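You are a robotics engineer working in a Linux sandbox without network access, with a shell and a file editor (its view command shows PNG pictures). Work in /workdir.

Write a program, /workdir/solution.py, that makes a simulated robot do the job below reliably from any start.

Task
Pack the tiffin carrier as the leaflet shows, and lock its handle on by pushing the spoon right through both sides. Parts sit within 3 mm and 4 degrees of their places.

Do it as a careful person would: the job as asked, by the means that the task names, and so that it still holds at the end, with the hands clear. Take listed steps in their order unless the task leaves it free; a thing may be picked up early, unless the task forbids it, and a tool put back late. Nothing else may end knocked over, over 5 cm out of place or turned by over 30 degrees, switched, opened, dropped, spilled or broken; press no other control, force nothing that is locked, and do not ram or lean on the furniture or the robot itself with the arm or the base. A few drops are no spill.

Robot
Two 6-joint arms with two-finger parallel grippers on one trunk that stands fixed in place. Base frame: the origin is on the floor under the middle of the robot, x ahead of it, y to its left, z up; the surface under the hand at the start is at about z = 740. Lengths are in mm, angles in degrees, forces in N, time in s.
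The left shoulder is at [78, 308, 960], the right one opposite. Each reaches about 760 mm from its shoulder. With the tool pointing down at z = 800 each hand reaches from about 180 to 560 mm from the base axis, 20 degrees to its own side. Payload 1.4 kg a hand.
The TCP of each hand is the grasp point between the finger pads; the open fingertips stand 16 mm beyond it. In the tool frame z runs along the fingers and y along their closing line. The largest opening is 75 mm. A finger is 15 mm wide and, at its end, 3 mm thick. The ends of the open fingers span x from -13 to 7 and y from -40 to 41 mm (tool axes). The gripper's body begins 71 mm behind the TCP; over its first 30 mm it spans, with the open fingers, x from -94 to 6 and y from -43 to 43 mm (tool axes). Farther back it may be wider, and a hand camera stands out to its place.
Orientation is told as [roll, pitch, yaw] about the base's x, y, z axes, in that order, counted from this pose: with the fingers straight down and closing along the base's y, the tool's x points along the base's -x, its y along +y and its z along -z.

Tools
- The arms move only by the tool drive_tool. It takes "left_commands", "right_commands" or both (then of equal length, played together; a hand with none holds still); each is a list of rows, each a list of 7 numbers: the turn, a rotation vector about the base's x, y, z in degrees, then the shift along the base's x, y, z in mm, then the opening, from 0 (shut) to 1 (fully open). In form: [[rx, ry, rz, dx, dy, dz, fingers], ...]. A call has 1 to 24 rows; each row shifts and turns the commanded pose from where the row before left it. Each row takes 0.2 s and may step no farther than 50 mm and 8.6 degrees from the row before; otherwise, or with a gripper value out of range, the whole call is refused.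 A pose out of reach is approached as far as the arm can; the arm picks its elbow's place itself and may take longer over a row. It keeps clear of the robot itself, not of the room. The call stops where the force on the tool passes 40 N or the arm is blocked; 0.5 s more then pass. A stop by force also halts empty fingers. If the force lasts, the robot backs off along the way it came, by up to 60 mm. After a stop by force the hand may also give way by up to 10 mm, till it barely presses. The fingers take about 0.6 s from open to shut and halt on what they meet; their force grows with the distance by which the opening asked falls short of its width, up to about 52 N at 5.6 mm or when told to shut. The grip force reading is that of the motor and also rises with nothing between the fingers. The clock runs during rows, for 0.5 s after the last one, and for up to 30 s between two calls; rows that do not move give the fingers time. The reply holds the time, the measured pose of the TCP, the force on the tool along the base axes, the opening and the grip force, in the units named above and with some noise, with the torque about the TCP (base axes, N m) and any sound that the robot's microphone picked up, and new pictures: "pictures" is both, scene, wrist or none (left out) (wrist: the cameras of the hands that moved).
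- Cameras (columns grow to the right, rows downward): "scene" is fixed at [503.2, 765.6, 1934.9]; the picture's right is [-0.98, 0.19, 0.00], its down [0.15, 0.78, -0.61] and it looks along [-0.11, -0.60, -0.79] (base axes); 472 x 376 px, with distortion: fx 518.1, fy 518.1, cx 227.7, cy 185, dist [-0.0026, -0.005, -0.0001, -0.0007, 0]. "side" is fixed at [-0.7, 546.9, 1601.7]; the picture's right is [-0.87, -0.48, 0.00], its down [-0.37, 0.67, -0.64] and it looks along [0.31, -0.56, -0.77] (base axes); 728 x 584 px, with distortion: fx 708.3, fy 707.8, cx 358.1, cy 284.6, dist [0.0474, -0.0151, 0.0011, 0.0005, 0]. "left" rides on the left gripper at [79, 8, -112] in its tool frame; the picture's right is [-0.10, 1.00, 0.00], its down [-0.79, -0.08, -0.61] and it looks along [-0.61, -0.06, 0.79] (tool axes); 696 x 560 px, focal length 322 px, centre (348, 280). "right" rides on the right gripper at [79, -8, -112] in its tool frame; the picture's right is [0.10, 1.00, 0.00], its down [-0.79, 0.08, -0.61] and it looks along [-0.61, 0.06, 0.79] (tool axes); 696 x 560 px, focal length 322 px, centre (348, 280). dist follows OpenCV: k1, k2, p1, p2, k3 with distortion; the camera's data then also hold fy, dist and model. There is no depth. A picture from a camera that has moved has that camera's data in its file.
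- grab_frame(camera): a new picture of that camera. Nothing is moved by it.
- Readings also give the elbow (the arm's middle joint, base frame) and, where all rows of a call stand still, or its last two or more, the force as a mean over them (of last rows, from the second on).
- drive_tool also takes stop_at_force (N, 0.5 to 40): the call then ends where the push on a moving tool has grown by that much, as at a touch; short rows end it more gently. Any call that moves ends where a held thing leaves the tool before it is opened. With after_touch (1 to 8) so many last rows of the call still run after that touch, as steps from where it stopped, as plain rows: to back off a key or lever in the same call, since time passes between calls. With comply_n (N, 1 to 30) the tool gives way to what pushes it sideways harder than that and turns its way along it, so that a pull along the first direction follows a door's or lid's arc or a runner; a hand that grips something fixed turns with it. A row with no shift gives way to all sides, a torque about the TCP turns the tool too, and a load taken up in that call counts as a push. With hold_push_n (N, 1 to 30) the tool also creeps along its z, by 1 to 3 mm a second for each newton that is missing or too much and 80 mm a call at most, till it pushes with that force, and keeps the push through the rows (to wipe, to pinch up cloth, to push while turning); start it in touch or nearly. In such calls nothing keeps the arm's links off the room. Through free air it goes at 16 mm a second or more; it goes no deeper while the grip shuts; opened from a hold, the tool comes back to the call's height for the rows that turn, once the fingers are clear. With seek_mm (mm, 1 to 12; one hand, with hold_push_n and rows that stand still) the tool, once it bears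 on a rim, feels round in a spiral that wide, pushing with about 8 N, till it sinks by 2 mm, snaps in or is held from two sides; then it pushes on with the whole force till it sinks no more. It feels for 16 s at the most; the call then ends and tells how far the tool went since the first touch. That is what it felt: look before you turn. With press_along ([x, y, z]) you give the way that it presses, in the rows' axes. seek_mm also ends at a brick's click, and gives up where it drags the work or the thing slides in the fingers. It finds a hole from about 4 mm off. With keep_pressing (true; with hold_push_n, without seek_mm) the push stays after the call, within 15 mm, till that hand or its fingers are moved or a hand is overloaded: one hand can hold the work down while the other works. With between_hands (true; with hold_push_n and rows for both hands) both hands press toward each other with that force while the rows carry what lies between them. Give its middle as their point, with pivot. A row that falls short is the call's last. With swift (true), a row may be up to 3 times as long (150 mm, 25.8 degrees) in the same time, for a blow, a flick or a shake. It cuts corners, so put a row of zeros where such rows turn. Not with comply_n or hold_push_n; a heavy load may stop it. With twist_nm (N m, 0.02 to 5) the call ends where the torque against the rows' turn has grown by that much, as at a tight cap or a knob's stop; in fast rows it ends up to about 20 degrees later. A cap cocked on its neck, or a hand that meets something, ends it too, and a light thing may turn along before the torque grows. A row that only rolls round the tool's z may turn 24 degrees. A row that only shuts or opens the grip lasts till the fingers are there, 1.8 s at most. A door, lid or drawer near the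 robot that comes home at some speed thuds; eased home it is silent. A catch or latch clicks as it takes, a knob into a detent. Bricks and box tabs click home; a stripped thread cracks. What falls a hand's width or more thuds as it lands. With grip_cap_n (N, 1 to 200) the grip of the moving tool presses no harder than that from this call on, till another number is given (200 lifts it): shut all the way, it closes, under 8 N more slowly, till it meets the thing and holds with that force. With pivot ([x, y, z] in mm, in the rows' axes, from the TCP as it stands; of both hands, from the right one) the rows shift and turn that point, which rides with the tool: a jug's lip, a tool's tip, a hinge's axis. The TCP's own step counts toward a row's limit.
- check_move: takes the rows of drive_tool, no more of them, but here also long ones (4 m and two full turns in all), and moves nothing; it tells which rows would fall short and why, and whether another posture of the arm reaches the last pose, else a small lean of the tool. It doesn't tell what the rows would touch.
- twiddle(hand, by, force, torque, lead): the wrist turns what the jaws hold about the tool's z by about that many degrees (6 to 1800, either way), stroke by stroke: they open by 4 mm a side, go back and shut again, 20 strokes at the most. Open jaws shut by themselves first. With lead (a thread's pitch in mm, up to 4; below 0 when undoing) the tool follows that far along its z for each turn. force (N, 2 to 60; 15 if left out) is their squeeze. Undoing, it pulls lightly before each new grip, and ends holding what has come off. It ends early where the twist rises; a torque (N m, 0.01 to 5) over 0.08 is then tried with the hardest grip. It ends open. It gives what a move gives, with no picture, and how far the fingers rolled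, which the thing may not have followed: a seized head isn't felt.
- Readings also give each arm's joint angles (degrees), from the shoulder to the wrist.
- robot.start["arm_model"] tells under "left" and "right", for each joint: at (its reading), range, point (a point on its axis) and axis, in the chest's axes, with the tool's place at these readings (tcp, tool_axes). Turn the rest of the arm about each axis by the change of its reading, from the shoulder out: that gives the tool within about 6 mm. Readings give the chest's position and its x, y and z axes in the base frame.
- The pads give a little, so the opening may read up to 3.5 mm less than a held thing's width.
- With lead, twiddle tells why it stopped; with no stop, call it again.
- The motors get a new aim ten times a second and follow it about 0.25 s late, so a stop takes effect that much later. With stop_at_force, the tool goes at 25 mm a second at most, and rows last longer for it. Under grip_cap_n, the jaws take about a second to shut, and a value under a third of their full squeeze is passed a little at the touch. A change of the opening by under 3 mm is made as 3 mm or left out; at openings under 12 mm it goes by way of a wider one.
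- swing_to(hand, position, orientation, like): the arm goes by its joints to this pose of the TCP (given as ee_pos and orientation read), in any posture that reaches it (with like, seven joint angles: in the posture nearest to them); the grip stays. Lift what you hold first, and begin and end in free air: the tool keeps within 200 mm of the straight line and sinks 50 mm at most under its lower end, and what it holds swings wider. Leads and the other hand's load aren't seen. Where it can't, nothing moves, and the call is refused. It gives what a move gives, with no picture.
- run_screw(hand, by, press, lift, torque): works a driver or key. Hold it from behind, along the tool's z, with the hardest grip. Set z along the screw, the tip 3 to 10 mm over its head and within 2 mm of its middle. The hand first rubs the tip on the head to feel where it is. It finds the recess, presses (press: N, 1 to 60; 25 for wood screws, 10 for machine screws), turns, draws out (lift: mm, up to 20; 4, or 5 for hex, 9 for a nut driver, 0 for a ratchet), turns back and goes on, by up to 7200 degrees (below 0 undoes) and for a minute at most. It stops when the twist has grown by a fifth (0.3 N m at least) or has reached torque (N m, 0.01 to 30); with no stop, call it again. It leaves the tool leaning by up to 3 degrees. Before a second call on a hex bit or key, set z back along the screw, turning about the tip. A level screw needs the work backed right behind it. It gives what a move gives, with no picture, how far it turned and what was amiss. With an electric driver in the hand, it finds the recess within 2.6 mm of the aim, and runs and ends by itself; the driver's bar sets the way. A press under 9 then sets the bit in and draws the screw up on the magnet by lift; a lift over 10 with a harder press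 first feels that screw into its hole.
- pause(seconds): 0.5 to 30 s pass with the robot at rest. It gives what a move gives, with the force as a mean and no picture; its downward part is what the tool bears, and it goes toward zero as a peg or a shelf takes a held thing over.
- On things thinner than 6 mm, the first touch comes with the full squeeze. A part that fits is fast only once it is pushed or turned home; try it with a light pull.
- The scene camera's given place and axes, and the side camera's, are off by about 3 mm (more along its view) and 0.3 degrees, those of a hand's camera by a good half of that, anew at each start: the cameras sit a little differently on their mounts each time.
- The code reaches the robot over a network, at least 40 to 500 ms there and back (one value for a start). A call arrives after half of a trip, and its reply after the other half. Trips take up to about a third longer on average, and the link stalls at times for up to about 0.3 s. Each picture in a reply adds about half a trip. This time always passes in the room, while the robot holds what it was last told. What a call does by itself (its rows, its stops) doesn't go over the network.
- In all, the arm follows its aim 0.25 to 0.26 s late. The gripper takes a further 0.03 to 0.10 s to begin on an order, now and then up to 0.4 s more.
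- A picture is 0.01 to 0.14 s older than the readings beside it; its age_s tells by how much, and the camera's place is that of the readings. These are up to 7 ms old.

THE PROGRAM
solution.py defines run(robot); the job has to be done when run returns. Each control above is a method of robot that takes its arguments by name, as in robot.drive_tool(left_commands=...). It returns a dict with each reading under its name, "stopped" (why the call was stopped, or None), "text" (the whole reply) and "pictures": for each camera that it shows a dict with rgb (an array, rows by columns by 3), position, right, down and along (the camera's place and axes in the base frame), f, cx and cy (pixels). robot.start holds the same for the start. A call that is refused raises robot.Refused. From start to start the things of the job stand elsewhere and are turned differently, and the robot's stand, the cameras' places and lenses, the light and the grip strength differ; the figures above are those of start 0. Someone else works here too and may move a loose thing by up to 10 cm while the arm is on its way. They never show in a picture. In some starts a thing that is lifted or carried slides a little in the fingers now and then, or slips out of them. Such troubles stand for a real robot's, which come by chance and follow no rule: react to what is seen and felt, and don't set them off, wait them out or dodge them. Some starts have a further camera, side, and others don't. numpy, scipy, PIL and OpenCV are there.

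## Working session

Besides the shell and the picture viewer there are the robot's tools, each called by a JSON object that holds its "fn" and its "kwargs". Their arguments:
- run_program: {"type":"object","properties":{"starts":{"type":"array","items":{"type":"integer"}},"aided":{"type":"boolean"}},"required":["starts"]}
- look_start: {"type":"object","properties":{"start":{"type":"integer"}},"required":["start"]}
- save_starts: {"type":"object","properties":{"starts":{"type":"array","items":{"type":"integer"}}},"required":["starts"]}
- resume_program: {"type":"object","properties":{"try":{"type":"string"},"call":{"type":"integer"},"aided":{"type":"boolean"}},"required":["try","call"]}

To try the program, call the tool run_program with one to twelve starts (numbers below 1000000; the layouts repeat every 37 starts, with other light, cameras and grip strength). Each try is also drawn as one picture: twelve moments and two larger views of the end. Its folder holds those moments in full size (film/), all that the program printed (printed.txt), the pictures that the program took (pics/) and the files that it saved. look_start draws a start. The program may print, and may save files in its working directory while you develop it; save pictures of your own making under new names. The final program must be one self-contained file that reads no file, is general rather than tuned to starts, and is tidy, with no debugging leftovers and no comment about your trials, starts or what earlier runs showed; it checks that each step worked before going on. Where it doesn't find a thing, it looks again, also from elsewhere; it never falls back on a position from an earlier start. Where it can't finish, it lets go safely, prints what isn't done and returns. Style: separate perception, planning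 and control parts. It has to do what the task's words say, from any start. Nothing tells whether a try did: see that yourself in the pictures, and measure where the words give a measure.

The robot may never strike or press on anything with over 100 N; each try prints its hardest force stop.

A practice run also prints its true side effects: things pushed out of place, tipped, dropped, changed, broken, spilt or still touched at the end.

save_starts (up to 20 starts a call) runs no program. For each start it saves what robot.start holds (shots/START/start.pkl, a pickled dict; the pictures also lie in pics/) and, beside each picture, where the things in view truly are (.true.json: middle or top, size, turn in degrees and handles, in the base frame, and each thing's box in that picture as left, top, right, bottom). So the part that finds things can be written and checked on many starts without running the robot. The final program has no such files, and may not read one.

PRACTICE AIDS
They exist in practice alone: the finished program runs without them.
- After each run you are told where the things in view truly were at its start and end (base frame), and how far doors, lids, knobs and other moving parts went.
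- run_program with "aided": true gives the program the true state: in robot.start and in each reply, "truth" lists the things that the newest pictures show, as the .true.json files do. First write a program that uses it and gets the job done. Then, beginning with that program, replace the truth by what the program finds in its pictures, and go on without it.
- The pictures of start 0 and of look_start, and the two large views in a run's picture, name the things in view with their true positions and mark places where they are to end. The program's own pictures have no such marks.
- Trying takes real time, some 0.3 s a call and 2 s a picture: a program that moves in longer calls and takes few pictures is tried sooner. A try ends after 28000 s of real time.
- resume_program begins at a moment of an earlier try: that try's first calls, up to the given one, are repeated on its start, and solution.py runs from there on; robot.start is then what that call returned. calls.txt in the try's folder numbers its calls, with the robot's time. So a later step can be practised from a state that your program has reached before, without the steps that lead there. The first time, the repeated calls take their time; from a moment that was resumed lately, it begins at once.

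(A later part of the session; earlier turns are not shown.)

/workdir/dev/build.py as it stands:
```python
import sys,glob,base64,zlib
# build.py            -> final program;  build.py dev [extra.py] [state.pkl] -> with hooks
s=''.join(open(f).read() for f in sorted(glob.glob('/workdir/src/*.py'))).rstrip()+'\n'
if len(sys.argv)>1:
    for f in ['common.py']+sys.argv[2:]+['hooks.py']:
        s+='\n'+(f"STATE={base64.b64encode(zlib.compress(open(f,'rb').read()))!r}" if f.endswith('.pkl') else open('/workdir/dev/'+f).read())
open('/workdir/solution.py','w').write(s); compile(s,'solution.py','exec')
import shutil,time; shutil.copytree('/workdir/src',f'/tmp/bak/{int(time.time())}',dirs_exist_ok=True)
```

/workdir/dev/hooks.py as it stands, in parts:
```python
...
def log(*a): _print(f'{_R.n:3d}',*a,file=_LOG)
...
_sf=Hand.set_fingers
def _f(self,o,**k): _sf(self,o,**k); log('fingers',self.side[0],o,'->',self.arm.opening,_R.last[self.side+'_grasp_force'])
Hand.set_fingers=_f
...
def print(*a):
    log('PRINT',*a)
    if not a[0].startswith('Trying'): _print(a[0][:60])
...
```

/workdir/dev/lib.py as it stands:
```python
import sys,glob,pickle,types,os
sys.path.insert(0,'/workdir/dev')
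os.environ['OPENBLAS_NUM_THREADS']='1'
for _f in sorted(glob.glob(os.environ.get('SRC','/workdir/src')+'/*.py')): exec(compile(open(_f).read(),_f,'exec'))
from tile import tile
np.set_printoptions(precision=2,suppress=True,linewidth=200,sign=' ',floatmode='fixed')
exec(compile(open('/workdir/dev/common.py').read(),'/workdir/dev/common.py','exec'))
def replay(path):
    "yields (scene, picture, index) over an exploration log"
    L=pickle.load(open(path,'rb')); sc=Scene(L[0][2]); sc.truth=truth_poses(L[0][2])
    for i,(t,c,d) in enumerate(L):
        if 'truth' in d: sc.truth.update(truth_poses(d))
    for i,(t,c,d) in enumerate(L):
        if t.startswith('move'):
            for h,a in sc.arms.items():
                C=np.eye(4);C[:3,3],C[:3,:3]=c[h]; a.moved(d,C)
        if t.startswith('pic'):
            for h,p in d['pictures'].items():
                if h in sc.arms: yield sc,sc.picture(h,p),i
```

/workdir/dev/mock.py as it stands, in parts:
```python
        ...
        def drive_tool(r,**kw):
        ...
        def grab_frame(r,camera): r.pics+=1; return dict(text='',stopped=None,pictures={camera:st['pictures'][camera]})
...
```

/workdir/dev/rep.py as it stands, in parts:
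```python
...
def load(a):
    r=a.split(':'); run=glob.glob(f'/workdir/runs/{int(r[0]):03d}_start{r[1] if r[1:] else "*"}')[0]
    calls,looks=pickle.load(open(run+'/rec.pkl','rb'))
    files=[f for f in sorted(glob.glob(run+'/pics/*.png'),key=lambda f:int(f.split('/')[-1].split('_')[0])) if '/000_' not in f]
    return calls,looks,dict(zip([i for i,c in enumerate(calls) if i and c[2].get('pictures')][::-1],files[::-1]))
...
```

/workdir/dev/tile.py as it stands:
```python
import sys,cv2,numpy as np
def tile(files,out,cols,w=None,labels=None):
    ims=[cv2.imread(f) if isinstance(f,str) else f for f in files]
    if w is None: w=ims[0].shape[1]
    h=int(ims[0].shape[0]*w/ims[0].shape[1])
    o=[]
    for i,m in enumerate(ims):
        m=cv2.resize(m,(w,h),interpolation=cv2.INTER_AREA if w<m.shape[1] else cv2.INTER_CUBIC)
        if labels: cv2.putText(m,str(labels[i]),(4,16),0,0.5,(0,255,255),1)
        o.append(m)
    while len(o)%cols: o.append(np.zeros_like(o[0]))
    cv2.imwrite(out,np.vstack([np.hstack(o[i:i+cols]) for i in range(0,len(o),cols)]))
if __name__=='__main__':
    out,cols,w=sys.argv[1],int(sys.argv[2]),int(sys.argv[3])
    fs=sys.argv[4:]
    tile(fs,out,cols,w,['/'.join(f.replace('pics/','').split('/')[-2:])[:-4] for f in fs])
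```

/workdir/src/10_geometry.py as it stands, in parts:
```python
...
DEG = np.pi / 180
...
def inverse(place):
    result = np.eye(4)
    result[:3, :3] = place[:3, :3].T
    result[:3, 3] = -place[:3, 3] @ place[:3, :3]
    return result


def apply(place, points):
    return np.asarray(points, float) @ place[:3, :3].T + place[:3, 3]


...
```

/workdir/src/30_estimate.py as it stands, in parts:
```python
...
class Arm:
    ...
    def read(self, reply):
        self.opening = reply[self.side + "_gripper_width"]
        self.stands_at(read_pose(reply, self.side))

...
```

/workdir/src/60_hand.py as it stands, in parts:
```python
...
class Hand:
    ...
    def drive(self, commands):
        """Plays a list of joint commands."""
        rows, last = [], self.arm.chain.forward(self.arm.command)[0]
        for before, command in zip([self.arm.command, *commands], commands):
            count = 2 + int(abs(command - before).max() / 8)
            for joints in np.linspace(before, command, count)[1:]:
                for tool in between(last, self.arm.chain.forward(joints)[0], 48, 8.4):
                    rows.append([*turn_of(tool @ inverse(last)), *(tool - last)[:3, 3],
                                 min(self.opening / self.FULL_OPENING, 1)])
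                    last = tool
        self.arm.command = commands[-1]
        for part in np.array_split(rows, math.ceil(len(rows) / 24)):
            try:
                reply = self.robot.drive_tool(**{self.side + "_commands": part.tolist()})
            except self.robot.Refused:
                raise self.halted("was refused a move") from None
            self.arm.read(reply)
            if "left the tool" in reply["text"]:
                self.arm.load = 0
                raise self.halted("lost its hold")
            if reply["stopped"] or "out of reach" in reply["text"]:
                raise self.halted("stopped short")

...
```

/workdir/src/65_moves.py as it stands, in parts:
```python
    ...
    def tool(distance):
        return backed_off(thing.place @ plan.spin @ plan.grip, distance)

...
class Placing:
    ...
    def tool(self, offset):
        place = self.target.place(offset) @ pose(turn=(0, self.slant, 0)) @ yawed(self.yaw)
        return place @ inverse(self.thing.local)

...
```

```bash
cd /workdir; cat > dev/ov <<'E'
#!/bin/bash
for d in /workdir/runs/$(printf %03d $1)_start*; do echo -n "${d##*start}: "; grep -E "PRINT|SITS False|TEXT|NOROUTE" $d/log.txt | grep -v "carrier is packed" | sed -E 's/TEXT.*left the tool.*/SLIP/; s/PRINT (Trying again: )?(the )?//; s/SITS False \[[^]]*\] (....).*/!\1/; s/is not where it was./?/; /lost its hold/d' | cut -c1-60 | uniq | tr '\n' ';' | sed 's/  */ /g'; echo; done
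E
chmod +x dev/ov; dev/ov 26;  dev/lq 26:126 0 400 "PLAN|PRINT|DONE|search|TEXT" | cut -c1-200 | uniq | tail -32
```

```text
116: 
117: 260 !curd;470 !spoo;
118:  20 rice tin ?;218 !pick;256 !pick;522 !spoo;
119:  75 spinach tin ?;262 !curd;
120: 109 SLIP;254 !curd;426 handle does not go over the uprights.;496 handle does not go over the uprights.;
121: 274 !curd;509 !spoo;533 !spoo;559 !spoo;
122: 137 SLIP;261 !curd;325 !lid ;
123:  47 SLIP;255 !curd;
124:  49 SLIP;223 !pick;
125: 101 spinach tin ?;281 !curd;496 !spoo;
126:  53 frame ?;362 fingers missed the spoon.;374 fingers missed the spoon.;376 spoon ?;383 no hand can get at the spoon.;383 Stopped: the spoon would not go into its place. Not done;
127: 140 SLIP;403 !spoo;
82 DONE rice tin t 156.5
82 PLAN frame right 27 direct yaw -132 t30 way [0 0 25]
93 PLAN frame right 14 direct yaw -132 t30 way [0 0 25]
104 PLAN spinach tin right 27 direct yaw 200 t10 way [0 -70 16]
118 PLAN spinach tin right 21 direct yaw 200 t10 way [0 -70 16]
139 DONE spinach tin t 263.5
139 PLAN bean tin right 31 direct yaw 155 t40 way [0 -70 16]
152 PLAN bean tin right 16 direct yaw 155 t40 way [0 -70 16]
173 DONE bean tin t 323.2
173 PLAN empty tin right 19 direct yaw 160 t20 way [0 70 16]
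187 PLAN empty tin right 14 direct yaw 160 t20 way [0 70 16]
206 DONE empty tin t 384
206 PLAN pickle cup right 35 direct yaw 180 t6 way [0 0 50]
217 PLAN pickle cup right 31 direct yaw 180 t5 way [0 0 50]
238 DONE pickle cup t 453.6
238 PLAN curd cup right 32 direct yaw 180 t36 way [0 0 50]
250 PLAN curd cup right 24 direct yaw 180 t36 way [0 0 50]
268 DONE curd cup t 515.8
268 PLAN lid right 18 direct yaw 160 t27 way [0 -70 16]
281 PLAN lid right 13 direct yaw 160 t27 way [0 -70 16]
300 DONE lid t 573.8
300 PLAN handle right 41 direct yaw 180 t64 way [0 0 62]
313 PLAN handle right 19 direct yaw 180 t64 way [0 0 62]
347 DONE handle t 661.6
347 PLAN spoon right 43 direct yaw 0 t19 way [150 0 0]
362 PRINT Trying again: the fingers missed the spoon.
362 PLAN spoon right 44 direct yaw 0 t19 way [150 0 0]
374 PRINT Trying again: the fingers missed the spoon.
374 PLAN spoon right 50 direct yaw 0 t22 way [150 0 0]
376 PRINT Trying again: the spoon is not where it was. 383 search spoon 3 0.18 [672 -312 740] -90 None
383 PRINT Trying again: no hand can get at the spoon.
383 PRINT Stopped: the spoon would not go into its place. Not done: spoon. 
```

View /workdir/runs/026_start126/film.png

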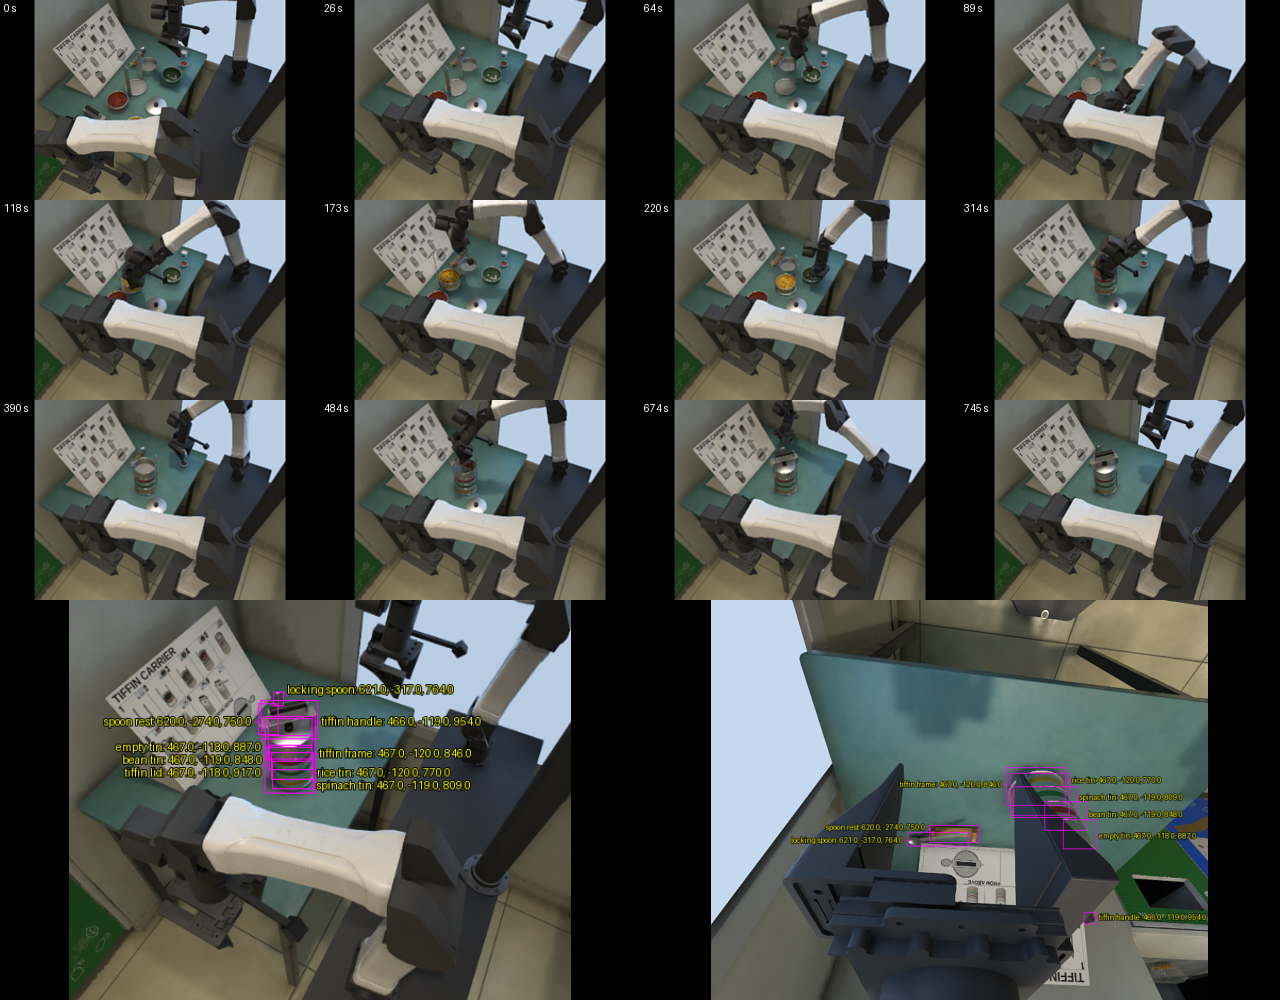

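```bash
cd /workdir && dev/lg 26:126 347 384 | uniq | cut -c1-130; python3 dev/view.py 26:126 3 460 350,spoon,130,30,0,0 355,spoon,130,30,0,0 364,spoon,130,30,0,0 368,spoon,130,30,0,0 376,spoon,130,30,0,0 380,spoon,130,30,0,0 2>&1 | tail -3
```

```text
347 look r lid 62 hand 59 rest 78 spoo 60 leaf 46
347 handle est [0.1 -1.1 180.7] tilt 0.4
347 SITS True [-0.7 -0.3 0.3] handle est [-0.7 -0.3 179.8] tilt 0
347 DONE handle t 661.6
347 PLAN spoon right 43 direct yaw 0 tilt 19 way [150 0 0] cpu 0.2
348 travel l [269 330 1001] err [-2 2.2 -0.3] [0.1 0.3 0.5] F [-2.5 -1 -1.7]
349 fingers r 49 -> 48.9 0
350 travel r [604 -372 824] err [-1.3 3.1 2.1] [0.6 0.2 0] F [-6.7 2 -0.4]
351 look r rest 61 spoo 55 leaf 64
351 spoon est [19.9 226.4 16.2] tilt 0
352 slide r [611 -368 792] err [1.8 0.1 4.5] [0.3 -0.6 -0.2] F [-2.9 0.7 0.6]
353 look r rest 61 spoo 55 leaf 57
353 spoon est [19.9 226.4 16.2] tilt 0
354 rattle [25 -2 94 -23 -48 13] [-3.2 4.1 -4.5]
355 rattle [0 -46 34 -33 -18 -7] [1.1 0.3 2.7]
356 rattle [-17 54 -131 86 -14 -24] [1.3 -1.5 1.1]
356 ease r [611 -368 792] err [1.3 -1.5 1.1] [0.1 -0 0.1] F [-9.5 1.9 -0.9]
357 slide r [615 -365 770] err [-0.7 -2 1] [0.1 0.3 -0.1] F [-1.2 -1 0.8]
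358 look r rest 65 spoo 57
358 spoon est [19.9 226.5 16.1] tilt 0
359 rattle [10 4 -13 9 -5 36] [0 1 0.1]
359 ease r [615 -365 770] err [0 1 0.1] [0.1 0.1 -0.2] F [-0.5 0.6 1]
360 fingers r 0 -> 0 39.5
361 fingers r 49 -> 48.9 0
362 slide r [609 -369 806] err [1.4 -1.6 4.7] [-0 -0.2 -0.1] F [8 -2.5 0.6]
362 PRINT Trying again: the fingers missed the spoon.
362 PLAN spoon right 44 direct yaw 0 tilt 19 way [150 0 0] cpu 0.2
363 travel r [604 -372 824] err [-4.1 1.1 -2] [0.2 0.8 -0.1] F [-0.3 -0.2 -1.5]
364 look r rest 42 spoo 44 leaf 62
364 spoon est [13.3 234.9 16.1] tilt 0
365 slide r [622 -369 792] err [-0.3 -1.9 2.5] [0.1 -0.4 -0.3] F [-7.2 1.7 -0.2]
366 look r rest 74 fram 53 spoo 41 leaf 68
366 spoon est [12.8 235 16.1] tilt 0
367 slide r [627 -365 770] err [2.6 -1.4 3.2] [0 -0.5 -0.2] F [-7.1 0.6 0.5]
368 look r rest 65 fram 60 spoo 39 leaf 53
368 spoon est [12.2 235.1 16] tilt 0
369 rattle [-16 -39 124 -52 -12 -3] [-2.4 -1.2 -2.1]
370 rattle [19 75 -60 65 3 -10] [-2.1 1.8 -4.4]
371 rattle [-14 53 -95 49 -32 -9] [0.7 -0.6 -0.5]
371 ease r [627 -365 770] err [0.7 -0.6 -0.5] [0.3 0 -0] F [-3.3 1.4 -0.4]
372 fingers r 0 -> 0 39.3
373 fingers r 49 -> 49.2 0
374 slide r [622 -370 808] err [1.4 1.5 9] [-0 -0.5 -0] F [-9.5 0.4 -2.1]
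374 PRINT Trying again: the fingers missed the spoon.
374 PLAN spoon right 50 direct yaw 0 tilt 22 way [150 0 0] cpu 0.2
375 travel r [611 -373 822] err [3 1 5.4] [-0.2 -0.6 -0] F [8.3 -0.8 -1]
376 look r rest 48 spoo? 19 leaf 69
376 spoon est [12.2 235.2 16] tilt 0
376 PRINT Trying again: the spoon is not where it was.
377 fingers r 75 -> 75 0
378 travel r [249 -290 1000] err [-1.8 0.2 1.2] [-0.5 -0.2 -0.1] F [2.9 -0.7 1.7]
379 look r fram 64 rest 35 spoo? 20 leaf 80
379 look r fram 64 rest 34 spoo? 19 leaf 79
380 travel r [400 -290 1000] err [1.8 1.1 0.1] [-0.3 -0.5 0.1] F [-5.6 0.4 -4]
381 look r fram 61 rice 55 spin 59 bean 67 lid 74 hand 51 rest 48 spoo? 22 leaf 60
382 travel r [330 -130 999] err [-0.1 3.1 2.2] [0 -0.4 0.1] F [-2.1 -1.5 -2.2]
383 look r fram 54 rice 49 spin 49 bean 61 lid 63 hand 57 rest 59 spoo? 17
383 search spoon 3 0.18 [672 -312 740] -90 None
383 PRINT Trying again: no hand can get at the spoon.
383 PRINT Stopped: the spoon would not go into its place. Not done: spoon.
384 travel l [269 330 1001] err [0.9 1.2 2.1] [0 -0.5 0.3] F [2.1 0.7 -0.4]
```

```bash
cd /workdir && python3 dev/view.py 26:126 3 460 351,spoon,130,30,0,0 353,spoon,130,30,0,0 358,spoon,130,30,0,0 364,spoon,130,30,0,0 368,spoon,130,30,0,0 376,spoon,130,30,0,0 2>&1 | tail -3; cat dev/view.py
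```

```text
from lib import *
# view.py RUN[:start] cols w  call[,thing,mm[,x,y,z]] ...  overlays of recorded looks
r=sys.argv[1].split(":"); run=glob.glob(f"/workdir/runs/{int(r[0]):03d}_start{r[1] if r[1:] else chr(42)}")[0]
calls,looks=pickle.load(open(run+'/rec.pkl','rb')); sc=Scene(calls[0][2]); ims=[];lab=[]
files=[f for f in sorted(glob.glob(run+'/pics/*.png'),key=lambda f:int(f.split('/')[-1].split('_')[0])) if '/000_' not in f]
files=dict(zip([i for i,c in enumerate(calls) if i and c[2].get('pictures')][::-1],files[::-1]))
for a in sys.argv[4:]:
    a=a.split(','); L=min(looks,key=lambda l:abs(l['n']-int(a[0])))
    arm=sc.arms[L['side']]; arm.opening=L['opening']
    pic=Picture(arm,{**calls[L['n']][2]['pictures'][L['side']],'rgb':cv2.imread(files[L['n']])[...,::-1].copy()},[])
    pic.camera=next(sc.viewpoints); pic.camera.restart(L['cam'],np.zeros(6))
    for n,t in sc.things.items():
        t.found=n in L['things']
        if t.found: t.restart(L['things'][n],np.zeros(6))
    if len(a)>1: ims.append(zoom(sc,pic,[n for n in SHAPES if n.startswith(a[1])][0],[float(v) for v in a[3:]] or (0,0,20),float(a[2])))
    else: ims.append(overlay(sc,pic))
    lab.append(f"{L['n']} {L['side']}")
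tile(ims,'/workdir/v/a.png',int(sys.argv[2]),int(sys.argv[3]),lab)
```

View /workdir/v/a.png

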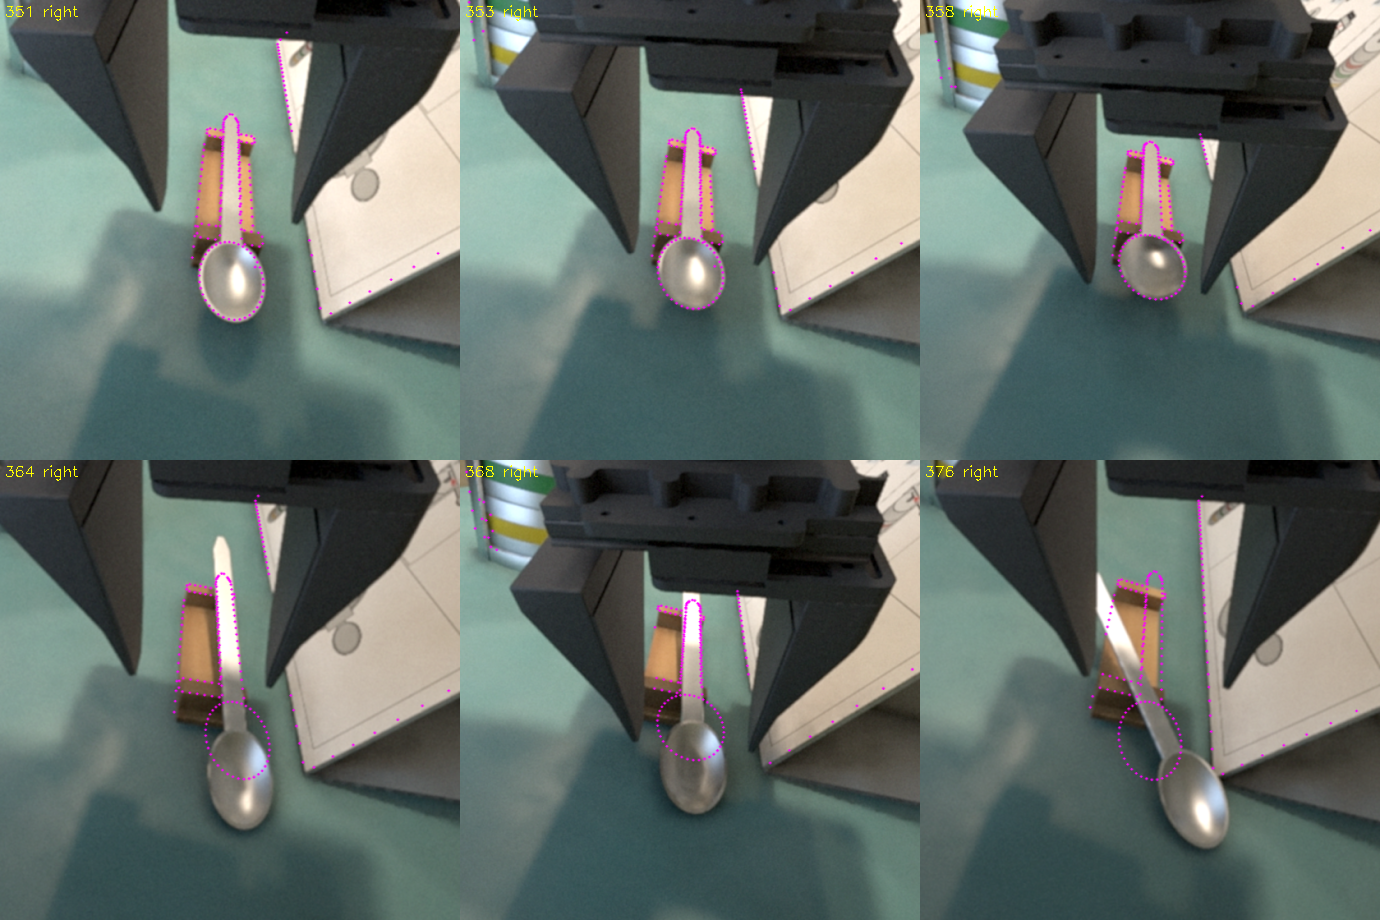

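```bash
cd /workdir && grep -l "missed the spoon" runs/*/log.txt; cat dev/common.py; cat > /tmp/a.py <<'E'
import sys; sys.path.insert(0,'/workdir/dev')
from lib import *
np.set_printoptions(precision=1)
for run in sorted(glob.glob('/workdir/runs/02[1-9]_start*')):
    if not os.path.exists(run+'/rec.pkl'): continue
    calls,looks=pickle.load(open(run+'/rec.pkl','rb'))
    for L,M in zip(looks,looks[1:]):
        if 'spoon' in L['things'] and abs(L['opening']-49)<1 and L['things']['spoon'][2,3]<800:
            g=inverse(L['things']['spoon'])@L['tool']; tip=apply(g,(0,0,16))
            if tip[2]<10:
                w=[c[2][L['side']+'_gripper_width'] for c in calls[L['n']+1:M['n']] if c[0]=='drive_tool']
                h=inverse(M['things']['spoon'])@M['tool']
                print(run[-11:].replace('_start',':'),L['n'],L['side'][0],'lean %.0f skew %.0f tilt %.0f'%(np.arcsin(g[2,1])/DEG,np.arcsin(g[0,1])/DEG,np.arcsin(-g[0,2])/DEG),'w',min(w),'after',apply(h,(0,0,16)),'lean %.0f skew %.0f'%(np.arcsin(h[2,1])/DEG,np.arcsin(h[0,1])/DEG))
E
python3 /tmp/a.py
```

```text
runs/026_start126/log.txt
NAMES={'tiffin frame':'frame','tiffin lid':'lid','tiffin handle':'handle','locking spoon':'spoon','spoon rest':'rest','tiffin leaflet':'leaflet'}
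def truth_poses(d):
    return {NAMES.get(t['name'],t['name']):pose([*t['centre'][:2],t['foot_top_z'][0]],(0,0,t['yaw'])) for t in d.get('truth',[]) if NAMES.get(t['name'],t['name']) in SHAPES}
def overlay(sc,pic,names=None,box=None,k=2,gain=False):
    "picture with the visible outline samples; box=(cx,cy,half) in raw pixels"
    im=pic.rgb[...,::-1]
    x0=y0=0
    if box is not None:
        cx,cy,h=[int(v) for v in box]; x0,y0=cx-h,cy-h
        im=cv2.getRectSubPix(np.ascontiguousarray(im),(2*h,2*h),(cx-.5,cy-.5))
    else: im=im[:420]
    if gain:
        lo,hi=np.percentile(im,[0.2,99.5]); im=(np.clip((im-lo)/(hi-lo+1),0,1)**0.8*255).astype(np.uint8)
    im=cv2.resize(im,None,fx=k,fy=k,interpolation=cv2.INTER_CUBIC)
    for n,t in sc.things.items():
        if not t.found or (names and n not in names): continue
        P=apply(t.place,t.shape.outline[:,:3]); P=P[sc.visible(pic,P,t)]
        for u in (pic.project(apply(inverse(pic.camera.place),P))-[x0,y0]+.5)*k-.5:
            cv2.circle(im,tuple(int(v) for v in u*16),int(16*(1.0 if k<3 else 1.5)),(255,0,255),-1,cv2.LINE_AA,4)
    return np.ascontiguousarray(im[::-1,::-1])
def zoom(sc,pic,name,at=(0,0,20),mm=75,size=560,names=None):
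    X=apply(sc.things[name].seen_from(pic.camera)[0],at); u=pic.project(X); h=max(8,int(mm*pic.focal/max(X[2],30)))
    return overlay(sc,pic,names,(*np.clip(u,0,[695,559]),h),size/(2*h),True)
def gauge(sc,truth,names=('rice tin','spinach tin','bean tin','empty tin','lid','frame','pickle cup','curd cup')):
    "planar pose that takes the estimate to the truth"
    names=[n for n in names if sc.things[n].found and n in truth]
    if not names: return np.eye(4)
    a=np.array([sc.things[n].place[:2,3]@[1,1j] for n in names]); b=np.array([truth[n][:2,3]@[1,1j] for n in names]); w=np.ones(len(a))
    for _ in range(8):
        ma,mb=np.average(a,weights=w),np.average(b,weights=w); r=np.exp(1j*np.angle((w*(b-mb)*np.conj(a-ma)).sum())); t=mb-r*ma; w=1/(1+abs(r*a+t-b)**2)
    return pose((t.real,t.imag,0),(0,0,np.angle(r)/DEG))
def errors(sc,truth,G):
    o={}
    for n,t in sc.things.items():
        if t.found and n in truth:
            E=inverse(truth[n])@G@t.place; sy=t.shape.symmetry
            o[n]=f'{np.linalg.norm(E[:3,3]):.1f}'+(f'/{(yaw_of(E)+sy/2)%sy-sy/2:.0f}' if sy else '')
        else: o[n]='--'
    return o
def dump(job,path):
    import pickle
    sc=job.scene
    pickle.dump(dict(b=sc.belief.saved(),table=sc.table,th={n:(t.found,t.holder or (t.parent and 'frame')) for n,t in sc.things.items()},
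      arms={s:{k:getattr(a,k) for k in ('load','load_at','joints','command','opening','mount','torques','pull')} for s,a in sc.arms.items()},
      hands={s:dict(bias=h.bias,opening=h.opening) for s,h in job.hands.items()},
      start={k:({c:{x:y for x,y in p.items() if x!='rgb'} for c,p in v.items()} if k=='pictures' else v) for k,v in _R.start.items()}),open(path,'wb'))
def restore(sc,d):
    sc.belief.restore(d['b']); sc.table=d['table']
    for n,(f,p) in d['th'].items(): sc.things[n].found=f; sc.things[n].missing=not f; sc.things[n].parent=sc.arms.get(p) or sc.things.get(p)
    for s in sc.arms: vars(sc.arms[s]).update(d['arms'][s])
def resumed(robot):
    import pickle,base64,zlib
    d=pickle.loads(zlib.decompress(base64.b64decode(STATE))); robot.start=d['start']; robot.calls[0]=('start',{},d['start']); robot.last={**d['start'],**robot.last}; job=Job(robot)
    restore(job.scene,d)
    for s in job.hands: vars(job.hands[s]).update(d['hands'][s])
    return job
21:100 348 r lean -6 skew 0 tilt 24 w 29.1 after [69.0  0.5 -0.2] lean -7 skew 2
21:103 461 r lean 0 skew -0 tilt 24 w 29.3 after [69.8 -0.0  1.0] lean 0 skew 0
021:90 482 r lean -6 skew -0 tilt 32 w 29.1 after [69.2  1.0 -0.3] lean -6 skew -1
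021:94 367 r lean 0 skew -0 tilt 16 w 29.4 after [71.4 -0.1 -0.3] lean 0 skew 0
021:97 375 r lean -11 skew -5 tilt 31 w 29.0 after [67.8  1.9 -3.0] lean -12 skew -4
021:98 384 r lean -11 skew -5 tilt 23 w 29.0 after [ 70.5   1.0   0.8] lean -12 skew -5
021:99 523 r lean -6 skew -0 tilt 24 w 29.2 after [ 69.5   0.9   1.0] lean -7 skew -1
22:101 448 r lean 0 skew -0 tilt 24 w 29.4 after [69.1 -0.1 -0.1] lean 1 skew -0
22:102 399 r lean -11 skew -10 tilt 29 w 29.1 after [ 68.1   1.3   0.4] lean -12 skew -9
22:104 337 r lean -5 skew -5 tilt 23 w 29.1 after [ 69.1   0.7   0.7] lean -6 skew -5
22:105 422 r lean -6 skew -0 tilt 24 w 29.2 after [ 68.4   0.4   0.4] lean -6 skew 1
22:106 469 r lean -16 skew -10 tilt 5 w 29.1 after [70.9  1.0 -0.5] lean -16 skew -9
22:109 461 r lean -7 skew -5 tilt 31 w 29.0 after [ 68.3   0.6   0.5] lean -6 skew -5
022:92 690 r lean -6 skew -0 tilt 24 w 29.0 after [ 67.8   0.7   0.9] lean -7 skew 1
022:98 375 r lean -11 skew -5 tilt 23 w 29.0 after [70.3  1.3 -0.8] lean -12 skew -4
022:99 405 r lean -6 skew 0 tilt 24 w 29.2 after [ 70.3   0.6   1.2] lean -6 skew 0
23:101 22 r lean 0 skew -0 tilt 24 w 29.1 after [69.2 -0.0  1.6] lean 1 skew -0
24:107 430 r lean 0 skew -10 tilt 39 w 29.4 after [68.4 -0.3 -0.6] lean 1 skew -9
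24:108 393 r lean 0 skew 0 tilt 24 w 29.1 after [69.2 -0.1  1.8] lean 0 skew 0
24:110 368 r lean 0 skew -0 tilt 24 w 29.3 after [69.5 -0.1  0.3] lean 1 skew -0
24:111 412 r lean -6 skew -5 tilt 31 w 29.3 after [ 68.2   0.8   0.6] lean -6 skew -5
24:112 494 r lean 0 skew -5 tilt 24 w 29.1 after [ 69.8   0.1   0.7] lean -0 skew -6
24:113 568 r lean -6 skew 0 tilt 24 w 29.3 after [70.6  0.9 -0.6] lean -6 skew -0
24:114 395 r lean -6 skew -5 tilt 23 w 29.2 after [ 70.6   0.6   0.8] lean -6 skew -5
24:115 380 r lean -6 skew -0 tilt 24 w 29.0 after [ 69.1   0.7   1.3] lean -6 skew -1
024:91 343 r lean 0 skew -0 tilt 24 w 29.2 after [ 69.3   0.0   0.8] lean 0 skew 0
024:92 484 r lean -6 skew -0 tilt 24 w 29.0 after [69.3  1.1 -0.7] lean -7 skew -0
024:98 357 r lean -11 skew -5 tilt 23 w 29.0 after [ 69.4   0.8   1.0] lean -11 skew -4
25:106 14 r lean 0 skew -5 tilt 16 w 29.1 after [71.3 -0.2  5.0] lean -0 skew -5
25:106 91 r lean -7 skew -5 tilt 15 w 29.4 after [70.9  0.6 -0.6] lean -6 skew -4
26:116 417 r lean -6 skew -5 tilt 31 w 29.1 after [ 68.1   0.7   2.6] lean -6 skew -6
26:117 407 r lean -6 skew -5 tilt 32 w 29.0 after [ 69.4   0.9   0.2] lean -7 skew -6
26:118 451 r lean 0 skew 0 tilt 24 w 29.0 after [68.4 -0.1  0.6] lean -0 skew 1
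26:119 393 r lean -7 skew -5 tilt 31 w 29.4 after [67.6  0.3 -4.4] lean -5 skew -0
26:120 565 r lean -6 skew -0 tilt 24 w 29.3 after [ 69.0   0.5   0.6] lean -6 skew 0
26:121 429 r lean -5 skew -0 tilt 16 w 29.3 after [ 69.5   0.4   0.8] lean -5 skew 1
26:122 408 r lean -6 skew -5 tilt 24 w 29.3 after [66.2  0.9 -1.4] lean -6 skew -4
26:123 400 r lean -5 skew 0 tilt 24 w 29.3 after [ 69.4   0.8   0.1] lean -6 skew 1
26:124 426 r lean -6 skew -0 tilt 24 w 29.4 after [70.0  0.7 -1.0] lean -6 skew 1
26:125 437 r lean -11 skew -5 tilt 31 w 29.2 after [ 70.4   1.2   0.5] lean -11 skew -6
26:126 358 r lean -11 skew -5 tilt 15 w 0.0 after [ 73.8 -26.1  50.6] lean -10 skew -5
26:126 368 r lean -11 skew -5 tilt 15 w 0.0 after [ 76.2 -12.3  56.4] lean -16 skew -5
26:127 347 r lean -6 skew -0 tilt 32 w 29.0 after [ 67.0   0.7   0.4] lean -6 skew 0
```

```bash
cd /workdir && cat > solution.py <<'E'
def run(robot):
    def show(d):
        t=[t for t in d.get('truth',[]) if 'locking' in t['name']]
        print(d.get('right_gripper_width'),d.get('right_ee_pos'),[(x['centre'],x['yaw'],x['tilt'],x['foot_top_z']) for x in t])
    show(robot.grab_frame(camera='right'))
    for o in (38,33,29,24,0):
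        show(robot.drive_tool(right_commands=[[0]*6+[o/75]]*2,pictures='wrist'))
E
```

```text
(no output)
```

{"fn": "resume_program", "kwargs": {"try": "026_start126", "call": 359, "aided": true}}

```text
start 126: the program ran to its end; ended at 700 s after 6 calls; force stops 0; side effects: tf spoon is still touched; picture: runs/027_start126/film.png
truly, at the start (base frame, mm): tiffin frame middle [514.0, -91.0, 846.0], turned -91.0 degrees; rice tin middle [377.0, 125.0, 762.0], turned 39.0 degrees; spinach tin middle [375.0, -238.0, 762.0], turned 68.0 degrees; bean tin middle [535.0, 40.0, 762.0], turned -90.0 degrees; empty tin middle [523.0, -245.0, 762.0], turned -90.0 degrees; curd cup middle [391.0, -450.0, 753.0], turned 132.0 degrees; pickle cup middle [355.0, -359.0, 753.0], turned -82.0 degrees; tiffin lid middle [363.0, -39.0, 753.0], turned 29.0 degrees; tiffin handle middle [591.0, 155.0, 774.0], turned 175.0 degrees; locking spoon middle [620.0, -286.0, 760.0], turned -87.0 degrees; spoon rest middle [619.0, -274.0, 750.0], turned -87.0 degrees
truly, at the end (base frame, mm): tiffin frame middle [467.0, -120.0, 846.0], turned -132.0 degrees; rice tin middle [467.0, -120.0, 770.0], turned -5.0 degrees; spinach tin middle [467.0, -119.0, 809.0], turned 45.0 degrees; bean tin middle [467.0, -119.0, 848.0], turned -108.0 degrees; empty tin middle [467.0, -118.0, 887.0], turned -41.0 degrees; curd cup middle [481.0, -102.0, 885.0], turned -99.0 degrees; pickle cup middle [450.0, -137.0, 885.0], turned -24.0 degrees; tiffin lid middle [467.0, -118.0, 917.0], turned 6.0 degrees; tiffin handle middle [466.0, -119.0, 954.0], turned -133.0 degrees; locking spoon middle [622.0, -286.0, 765.0], turned -89.0 degrees; spoon rest middle [619.0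, -274.0, 750.0], turned -87.0 degrees; tiffin leaflet middle [767.0, -143.0, 873.0], turned -89.0 degrees
None None [([620.0, -286.0, 760.0], -87.0, 0, [756.0, 764.0])]
38.1 [625.8, -366.6, 784.4] [([620.0, -286.0, 760.0], -87.0, 0, [756.0, 764.0])]
33.0 [623.0, -365.9, 779.3] [([621.0, -286.0, 760.0], -88.0, 0, [756.0, 764.0])]
30.0 [622.7, -366.3, 779.7] [([621.0, -286.0, 761.0], -89.0, 0, [756.0, 765.0])]
29.4 [623.1, -366.1, 781.5] [([621.0, -286.0, 763.0], -89.0, 0, [759.0, 768.0])]
29.1 [624.3, -366.4, 783.6] [([622.0, -286.0, 765.0], -89.0, 0, [760.0, 769.0])]
```

```bash
cd /workdir && python3 dev/build.py dev; cat > /tmp/a.py <<'E'
import sys; sys.path.insert(0,'/workdir/dev')
from lib import *
np.set_printoptions(precision=1)
calls,looks=pickle.load(open('/workdir/runs/026_start126/rec.pkl','rb'))
for n in range(353,364):
    k,kw,d=calls[n]
    print(n,k[:5],d.get('time'),d.get('right_ee_pos'),d.get('right_joint angles'),d.get('right_gripper_width'), np.array(kw['right_commands'])[:,3:6].sum(0) if 'right_commands' in kw else '')
D=[]
for run in sorted(glob.glob('/workdir/runs/02[246]_start*')):
    calls,looks=pickle.load(open(run+'/rec.pkl','rb'))
    for n,(k,kw,d) in enumerate(calls):
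        if k=='drive_tool' and calls[n-1][0]=='drive_tool':
            (key,rows),=kw.items(); s=key.split('_')[0]; rows=np.array(rows); p=calls[n-1][2]
            if len(rows)==2 and abs(rows[:,:6]).max()<1e-6 and (rows[0,6]==0 or p[s+'_grasp_force']>20):
                e=np.subtract(d[s+'_ee_pos'],p[s+'_ee_pos']); D.append([rows[0,6]==0,*e,np.hypot(d[s+'_ee_pos'][0]-78,abs(d[s+'_ee_pos'][1]-(308 if s=='left' else -308))),d['time']-p['time']])
D=np.array(D)
for c in (1,0):
    E=D[D[:,0]==c]; m=np.linalg.norm(E[:,1:4],axis=1); print('close' if c else 'open',len(E),np.percentile(m,[25,50,75,90,97,100]),'z',np.percentile(E[:,3],[0,3,10,50,90,97,100]),'dt',np.median(E[:,5]))
E
python3 /tmp/a.py
```

```text
353 grab_ None None None None 
354 drive 680.0 [615.5, -365.5, 795.1] [-7.9, 62.7, 0.0, 51.7, 53.1, 71.3, -95.1] 48.9 [-1.4 -0.8  7.1]
355 drive 684.4 [619.6, -369.2, 801.9] [-8.2, 62.4, 0.0, 51.2, 53.0, 71.6, -95.4] 48.9 [ 1.8 -2.5  2.8]
356 drive 688.1 [620.2, -370.4, 801.2] [-8.3, 63.2, 0.0, 49.6, 54.1, 71.6, -95.5] 48.9 [-0.5 -0.1 -1.1]
357 drive 689.6 [622.1, -366.0, 778.7] [-7.8, 65.6, 0.0, 50.1, 51.4, 71.7, -94.8] 48.9 [ -0.0   5.3 -34.1]
358 grab_ None None None None 
359 drive 693.8 [623.1, -365.7, 778.6] [-7.7, 65.5, 0.0, 50.2, 51.0, 71.7, -94.5] 48.9 [ 4.6 -2.2 12.9]
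360 drive 695.2 [625.6, -366.2, 784.5] [-7.7, 65.5, 0.0, 49.1, 51.8, 71.7, -94.6] 0.0 [ 0.0  0.0  0.0]
361 drive 696.5 [623.6, -366.1, 780.1] [-7.8, 65.5, 0.0, 49.9, 51.3, 71.7, -94.6] 48.9 [ 0.0  0.0  0.0]
362 drive 698.0 [618.4, -372.4, 819.2] [-8.5, 61.3, 0.0, 49.3, 56.0, 71.5, -95.2] 48.9 [-3.3 -6.9 48.6]
363 drive 699.2 [608.4, -372.9, 829.9] [-8.7, 59.0, 0.0, 50.9, 58.0, 71.6, -95.7] 48.9 [-10.8  -2.7  10.0]
close 443 [ 0.2  0.4  0.6  0.9  1.5  9.2] z [-0.4 -0.2 -0.1  0.1  0.4  0.8  8.6] dt 1.3000000000000114
open 10 [ 0.4  0.4  0.6  4.4  4.7  4.8] z [-4.4 -4.3 -4.1  0.1  0.1  0.3  0.4] dt 1.5
```

```bash
cd /workdir && cat > /tmp/a.py <<'E'
import sys; sys.path.insert(0,'/workdir/dev')
from lib import *
np.set_printoptions(precision=1)
D=[]
for run in sorted(glob.glob('/workdir/runs/02[01246]_start*')):
    calls,looks=pickle.load(open(run+'/rec.pkl','rb'))
    for n,(k,kw,d) in enumerate(calls):
        if k=='drive_tool' and calls[n-1][0]=='drive_tool':
            (key,rows),=kw.items(); s=key.split('_')[0]; rows=np.array(rows); p=calls[n-1][2]
            if len(rows)==2 and abs(rows[:,:6]).max()<1e-6 and (rows[0,6]==0):
                e=np.subtract(d[s+'_ee_pos'],p[s+'_ee_pos']); j=np.delete(d[s+'_joint angles'],2); D.append([np.linalg.norm(e),*j])
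                if np.linalg.norm(e)>1.6: print(run[-11:],n,s[0],e,j,j-np.delete(p[s+'_joint angles'],2))
D=np.array(D)
for lo in range(10,130,10):
    E=D[(D[:,3]>=lo)&(D[:,3]<lo+10)]
    if len(E): print(lo,len(E),np.percentile(E[:,0],[50,90,100]))
E
python3 /tmp/a.py; cat > solution.py <<'E'
def run(robot):
    z=[]
    for k in range(30):
        z.append(round(robot.grab_frame(camera='right')['pictures']['right']['position'][2],1))
    print(z)
    print([robot.pause(seconds=0.5)['right_ee_pos'][2] for k in range(12)])
    print([robot.pause(seconds=3)['right_ee_pos'][2] for k in range(8)])
E
```

```text
020_start52 160 r [ 0.4  1.3  0.9] [40.1 55.6 68.4 22.3 83.3 -7.5] [ 0.1  0.0  0.0 -0.3  0.2  0.1]
020_start52 389 r [ 0.7  0.0  1.6] [ 46.9  70.1  55.2  -9.2 117.0  16.8] [ 0.0 -0.1 -0.1  0.1  0.1  0.0]
020_start56 418 l [-0.7 -1.9  0.7] [ -3.7  63.6  59.8  24.2  43.8 -45.1] [ 0.1 -0.1 -0.1  0.3 -0.2  0.1]
21_start101 306 r [ 2.7 -0.2  2.5] [-10.0  54.4  70.4  50.9  97.7  89.2] [ 0.0 -0.1 -0.5  0.1  0.0  0.0]
21_start102 228 r [ 1.0 -0.9  0.9] [-9.3 54.0 73.2 44.6 88.9 -5.1] [-0.1  0.0 -0.2  0.1 -0.1 -0.1]
021_start98 182 r [ 0.5  0.5  1.7] [ -4.3  49.4  77.7  34.0  81.1 -20.1] [ 0.1  0.0 -0.5  0.5  0.0  0.0]
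021_start98 391 r [ 0.3  0.2  2.0] [  1.4  64.2  54.4  47.3  65.6 -82.4] [ 0.0  0.0 -0.4  0.4  0.0  0.0]
22_start101 180 r [ 0.5 -1.3  0.8] [-10.2  54.5  71.2  50.4  97.7  89.5] [-0.2  0.0  0.0 -0.1 -0.1  0.1]
022_start99 411 r [ 0.4  0.1  2.1] [  0.9  54.1  72.2  44.7  66.7 -94.0] [ 0.0  0.0 -0.4  0.4  0.0  0.0]
24_start111 264 r [ 1.6 -0.2  0.2] [   5.1   28.6  125.7   11.8  121.7   62.7] [-0.1 -0.1  0.0 -0.3  0.0  0.1]
24_start112 124 l [ 1.6 -0.1  0.7] [ 31.0  40.6  97.5  42.1  99.8 -76.5] [ 0.0 -0.1  0.0 -0.3  0.2  0.0]
24_start113 128 r [-1.6  0.2 -0.2] [ 36.2  33.8  93.2  42.6  85.2 -36.1] [ 0.0  0.0  0.0  0.2 -0.4  0.0]
24_start113 161 r [-1.4  0.8  1.1] [47.3 57.3 68.7 11.0 87.1 -5.8] [ 0.1 -0.1 -0.4  0.5  0.0  0.0]
24_start113 572 r [ 1.8  0.4  1.2] [  2.6  55.3  70.9  44.7  67.9 -89.7] [ 0.0  0.0 -0.2 -0.2 -0.1  0.0]
024_start92 28 r [ 0.4  0.8  1.5] [ 62.0  57.1  65.5  45.6  48.8 -76.6] [ 0.0  0.0 -0.4  0.3  0.1 -0.1]
26_start121 433 r [ 0.5  0.1  1.6] [  4.9  55.2  70.8  46.3  74.0 -79.4] [ 0.0  0.0 -0.5  0.6  0.0  0.0]
26_start125 443 r [ 0.5  0.7  2.7] [  0.7  68.2  47.4  51.4  61.2 -83.3] [ 0.1  0.0 -0.7  0.7  0.0 -0.1]
26_start126 360 r [ 2.5 -0.5  5.9] [ -7.7  65.5  49.1  51.8  71.7 -94.6] [ 0.0  0.0 -1.1  0.8  0.0 -0.1]
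26_start126 372 r [ 3.2  0.1  8.6] [ -7.8  70.8  37.8  57.6  71.3 -95.6] [ 0.1 -0.6 -0.8  0.5  0.0  0.1]
30 1 [ 9.2  9.2  9.2]
40 12 [ 0.7  2.7  6.4]
50 20 [ 0.9  1.8  2.1]
60 41 [ 0.6  1.1  2.0]
70 106 [ 0.5  1.4  3.7]
80 68 [ 0.4  0.8  1.0]
90 63 [ 0.4  0.9  1.7]
100 85 [ 0.4  0.8  1.0]
110 92 [ 0.3  0.7  1.4]
120 71 [ 0.3  0.7  1.6]
```

{"fn": "resume_program", "kwargs": {"try": "026_start126", "call": 359}}

```text
start 126: the program ran to its end; ended at 744 s after 50 calls; force stops 0; side effects: none; picture: runs/028_start126/film.png
truly, at the start (base frame, mm): tiffin frame middle [514.0, -91.0, 846.0], turned -91.0 degrees; rice tin middle [377.0, 125.0, 762.0], turned 39.0 degrees; spinach tin middle [375.0, -238.0, 762.0], turned 68.0 degrees; bean tin middle [535.0, 40.0, 762.0], turned -90.0 degrees; empty tin middle [523.0, -245.0, 762.0], turned -90.0 degrees; curd cup middle [391.0, -450.0, 753.0], turned 132.0 degrees; pickle cup middle [355.0, -359.0, 753.0], turned -82.0 degrees; tiffin lid middle [363.0, -39.0, 753.0], turned 29.0 degrees; tiffin handle middle [591.0, 155.0, 774.0], turned 175.0 degrees; locking spoon middle [620.0, -286.0, 760.0], turned -87.0 degrees; spoon rest middle [619.0, -274.0, 750.0], turned -87.0 degrees
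truly, at the end (base frame, mm): tiffin frame middle [467.0, -120.0, 846.0], turned -132.0 degrees; rice tin middle [467.0, -120.0, 770.0], turned -5.0 degrees; spinach tin middle [467.0, -119.0, 809.0], turned 45.0 degrees; bean tin middle [467.0, -119.0, 848.0], turned -108.0 degrees; empty tin middle [467.0, -118.0, 887.0], turned -41.0 degrees; tiffin lid middle [467.0, -118.0, 917.0], turned 6.0 degrees; tiffin handle middle [466.0, -119.0, 954.0], turned -133.0 degrees; locking spoon middle [620.0, -286.0, 760.0], turned -87.0 degrees; spoon rest middle [619.0, -274.0, 750.0], turned -87.0 degrees; tiffin leaflet middle [767.0, -143.0, 873.0], turned -89.0 degrees
[np.float64(862.4), np.float64(862.5), np.float64(862.5), np.float64(862.5), np.float64(862.5), np.float64(862.6), np.float64(862.6), np.float64(862.6), np.float64(862.6), np.float64(862.6), np.float64(862.6), np.float64(862.6), np.float64(862.6), np.float64(862.6), np.float64(862.6), np.float64(862.6), np.float64(862.6), np.float64(862.7), np.float64(862.7), np.float64(862.7), np.float64(862.7), np.float64(862.7), np.float64(862.7), np.float64(862.7), np.float64(862.7), np.float64(862.7), np.float64(862.7), np.float64(862.7), np.float64(862.7), np.float64(862.7)]
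[779.5, 779.6, 779.6, 779.6, 779.7, 779.7, 779.7, 779.8, 779.8, 779.8, 779.9, 779.9]
[780.0, 779.8, 779.9, 779.9, 780.0, 780.1, 780.1, 780.2]
```

```bash
cd /workdir && cat > solution.py <<'E'
def run(robot):
    f=open('log.txt','w')
    def go(n,o=49,**k):
        d=robot.drive_tool(right_commands=[[0]*6+[o/75]]*n,**k); print(n,o,d['time'],d['right_ee_pos'],d['right_joint angles'],file=f); return d
    for k in range(6): go(1)
    for k in range(4): go(2)
    for k in range(4): go(8)
    for o in (56,49,56,49): go(1,o)
    for o in (56,49,56,49): d=go(2,o)
    print(d['text'][:900],file=f)
    print(robot.check_move(right_commands=[[0]*6+[49/75]])['text'],file=f)
    f.close()
E
```

```text
(no output)
```

{"fn": "resume_program", "kwargs": {"try": "026_start126", "call": 359}}

```text
start 126: the program ran to its end; ended at 721 s after 23 calls; force stops 0; side effects: none; picture: runs/029_start126/film.png
truly, at the start (base frame, mm): tiffin frame middle [514.0, -91.0, 846.0], turned -91.0 degrees; rice tin middle [377.0, 125.0, 762.0], turned 39.0 degrees; spinach tin middle [375.0, -238.0, 762.0], turned 68.0 degrees; bean tin middle [535.0, 40.0, 762.0], turned -90.0 degrees; empty tin middle [523.0, -245.0, 762.0], turned -90.0 degrees; curd cup middle [391.0, -450.0, 753.0], turned 132.0 degrees; pickle cup middle [355.0, -359.0, 753.0], turned -82.0 degrees; tiffin lid middle [363.0, -39.0, 753.0], turned 29.0 degrees; tiffin handle middle [591.0, 155.0, 774.0], turned 175.0 degrees; locking spoon middle [620.0, -286.0, 760.0], turned -87.0 degrees; spoon rest middle [619.0, -274.0, 750.0], turned -87.0 degrees
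truly, at the end (base frame, mm): tiffin frame middle [467.0, -120.0, 846.0], turned -132.0 degrees; rice tin middle [467.0, -120.0, 770.0], turned -5.0 degrees; spinach tin middle [467.0, -119.0, 809.0], turned 45.0 degrees; bean tin middle [467.0, -119.0, 848.0], turned -108.0 degrees; empty tin middle [467.0, -118.0, 887.0], turned -41.0 degrees; tiffin lid middle [467.0, -118.0, 917.0], turned 6.0 degrees; tiffin handle middle [466.0, -119.0, 954.0], turned -133.0 degrees; locking spoon middle [620.0, -286.0, 760.0], turned -87.0 degrees; spoon rest middle [619.0, -274.0, 750.0], turned -87.0 degrees; tiffin leaflet middle [767.0, -143.0, 873.0], turned -89.0 degrees
```

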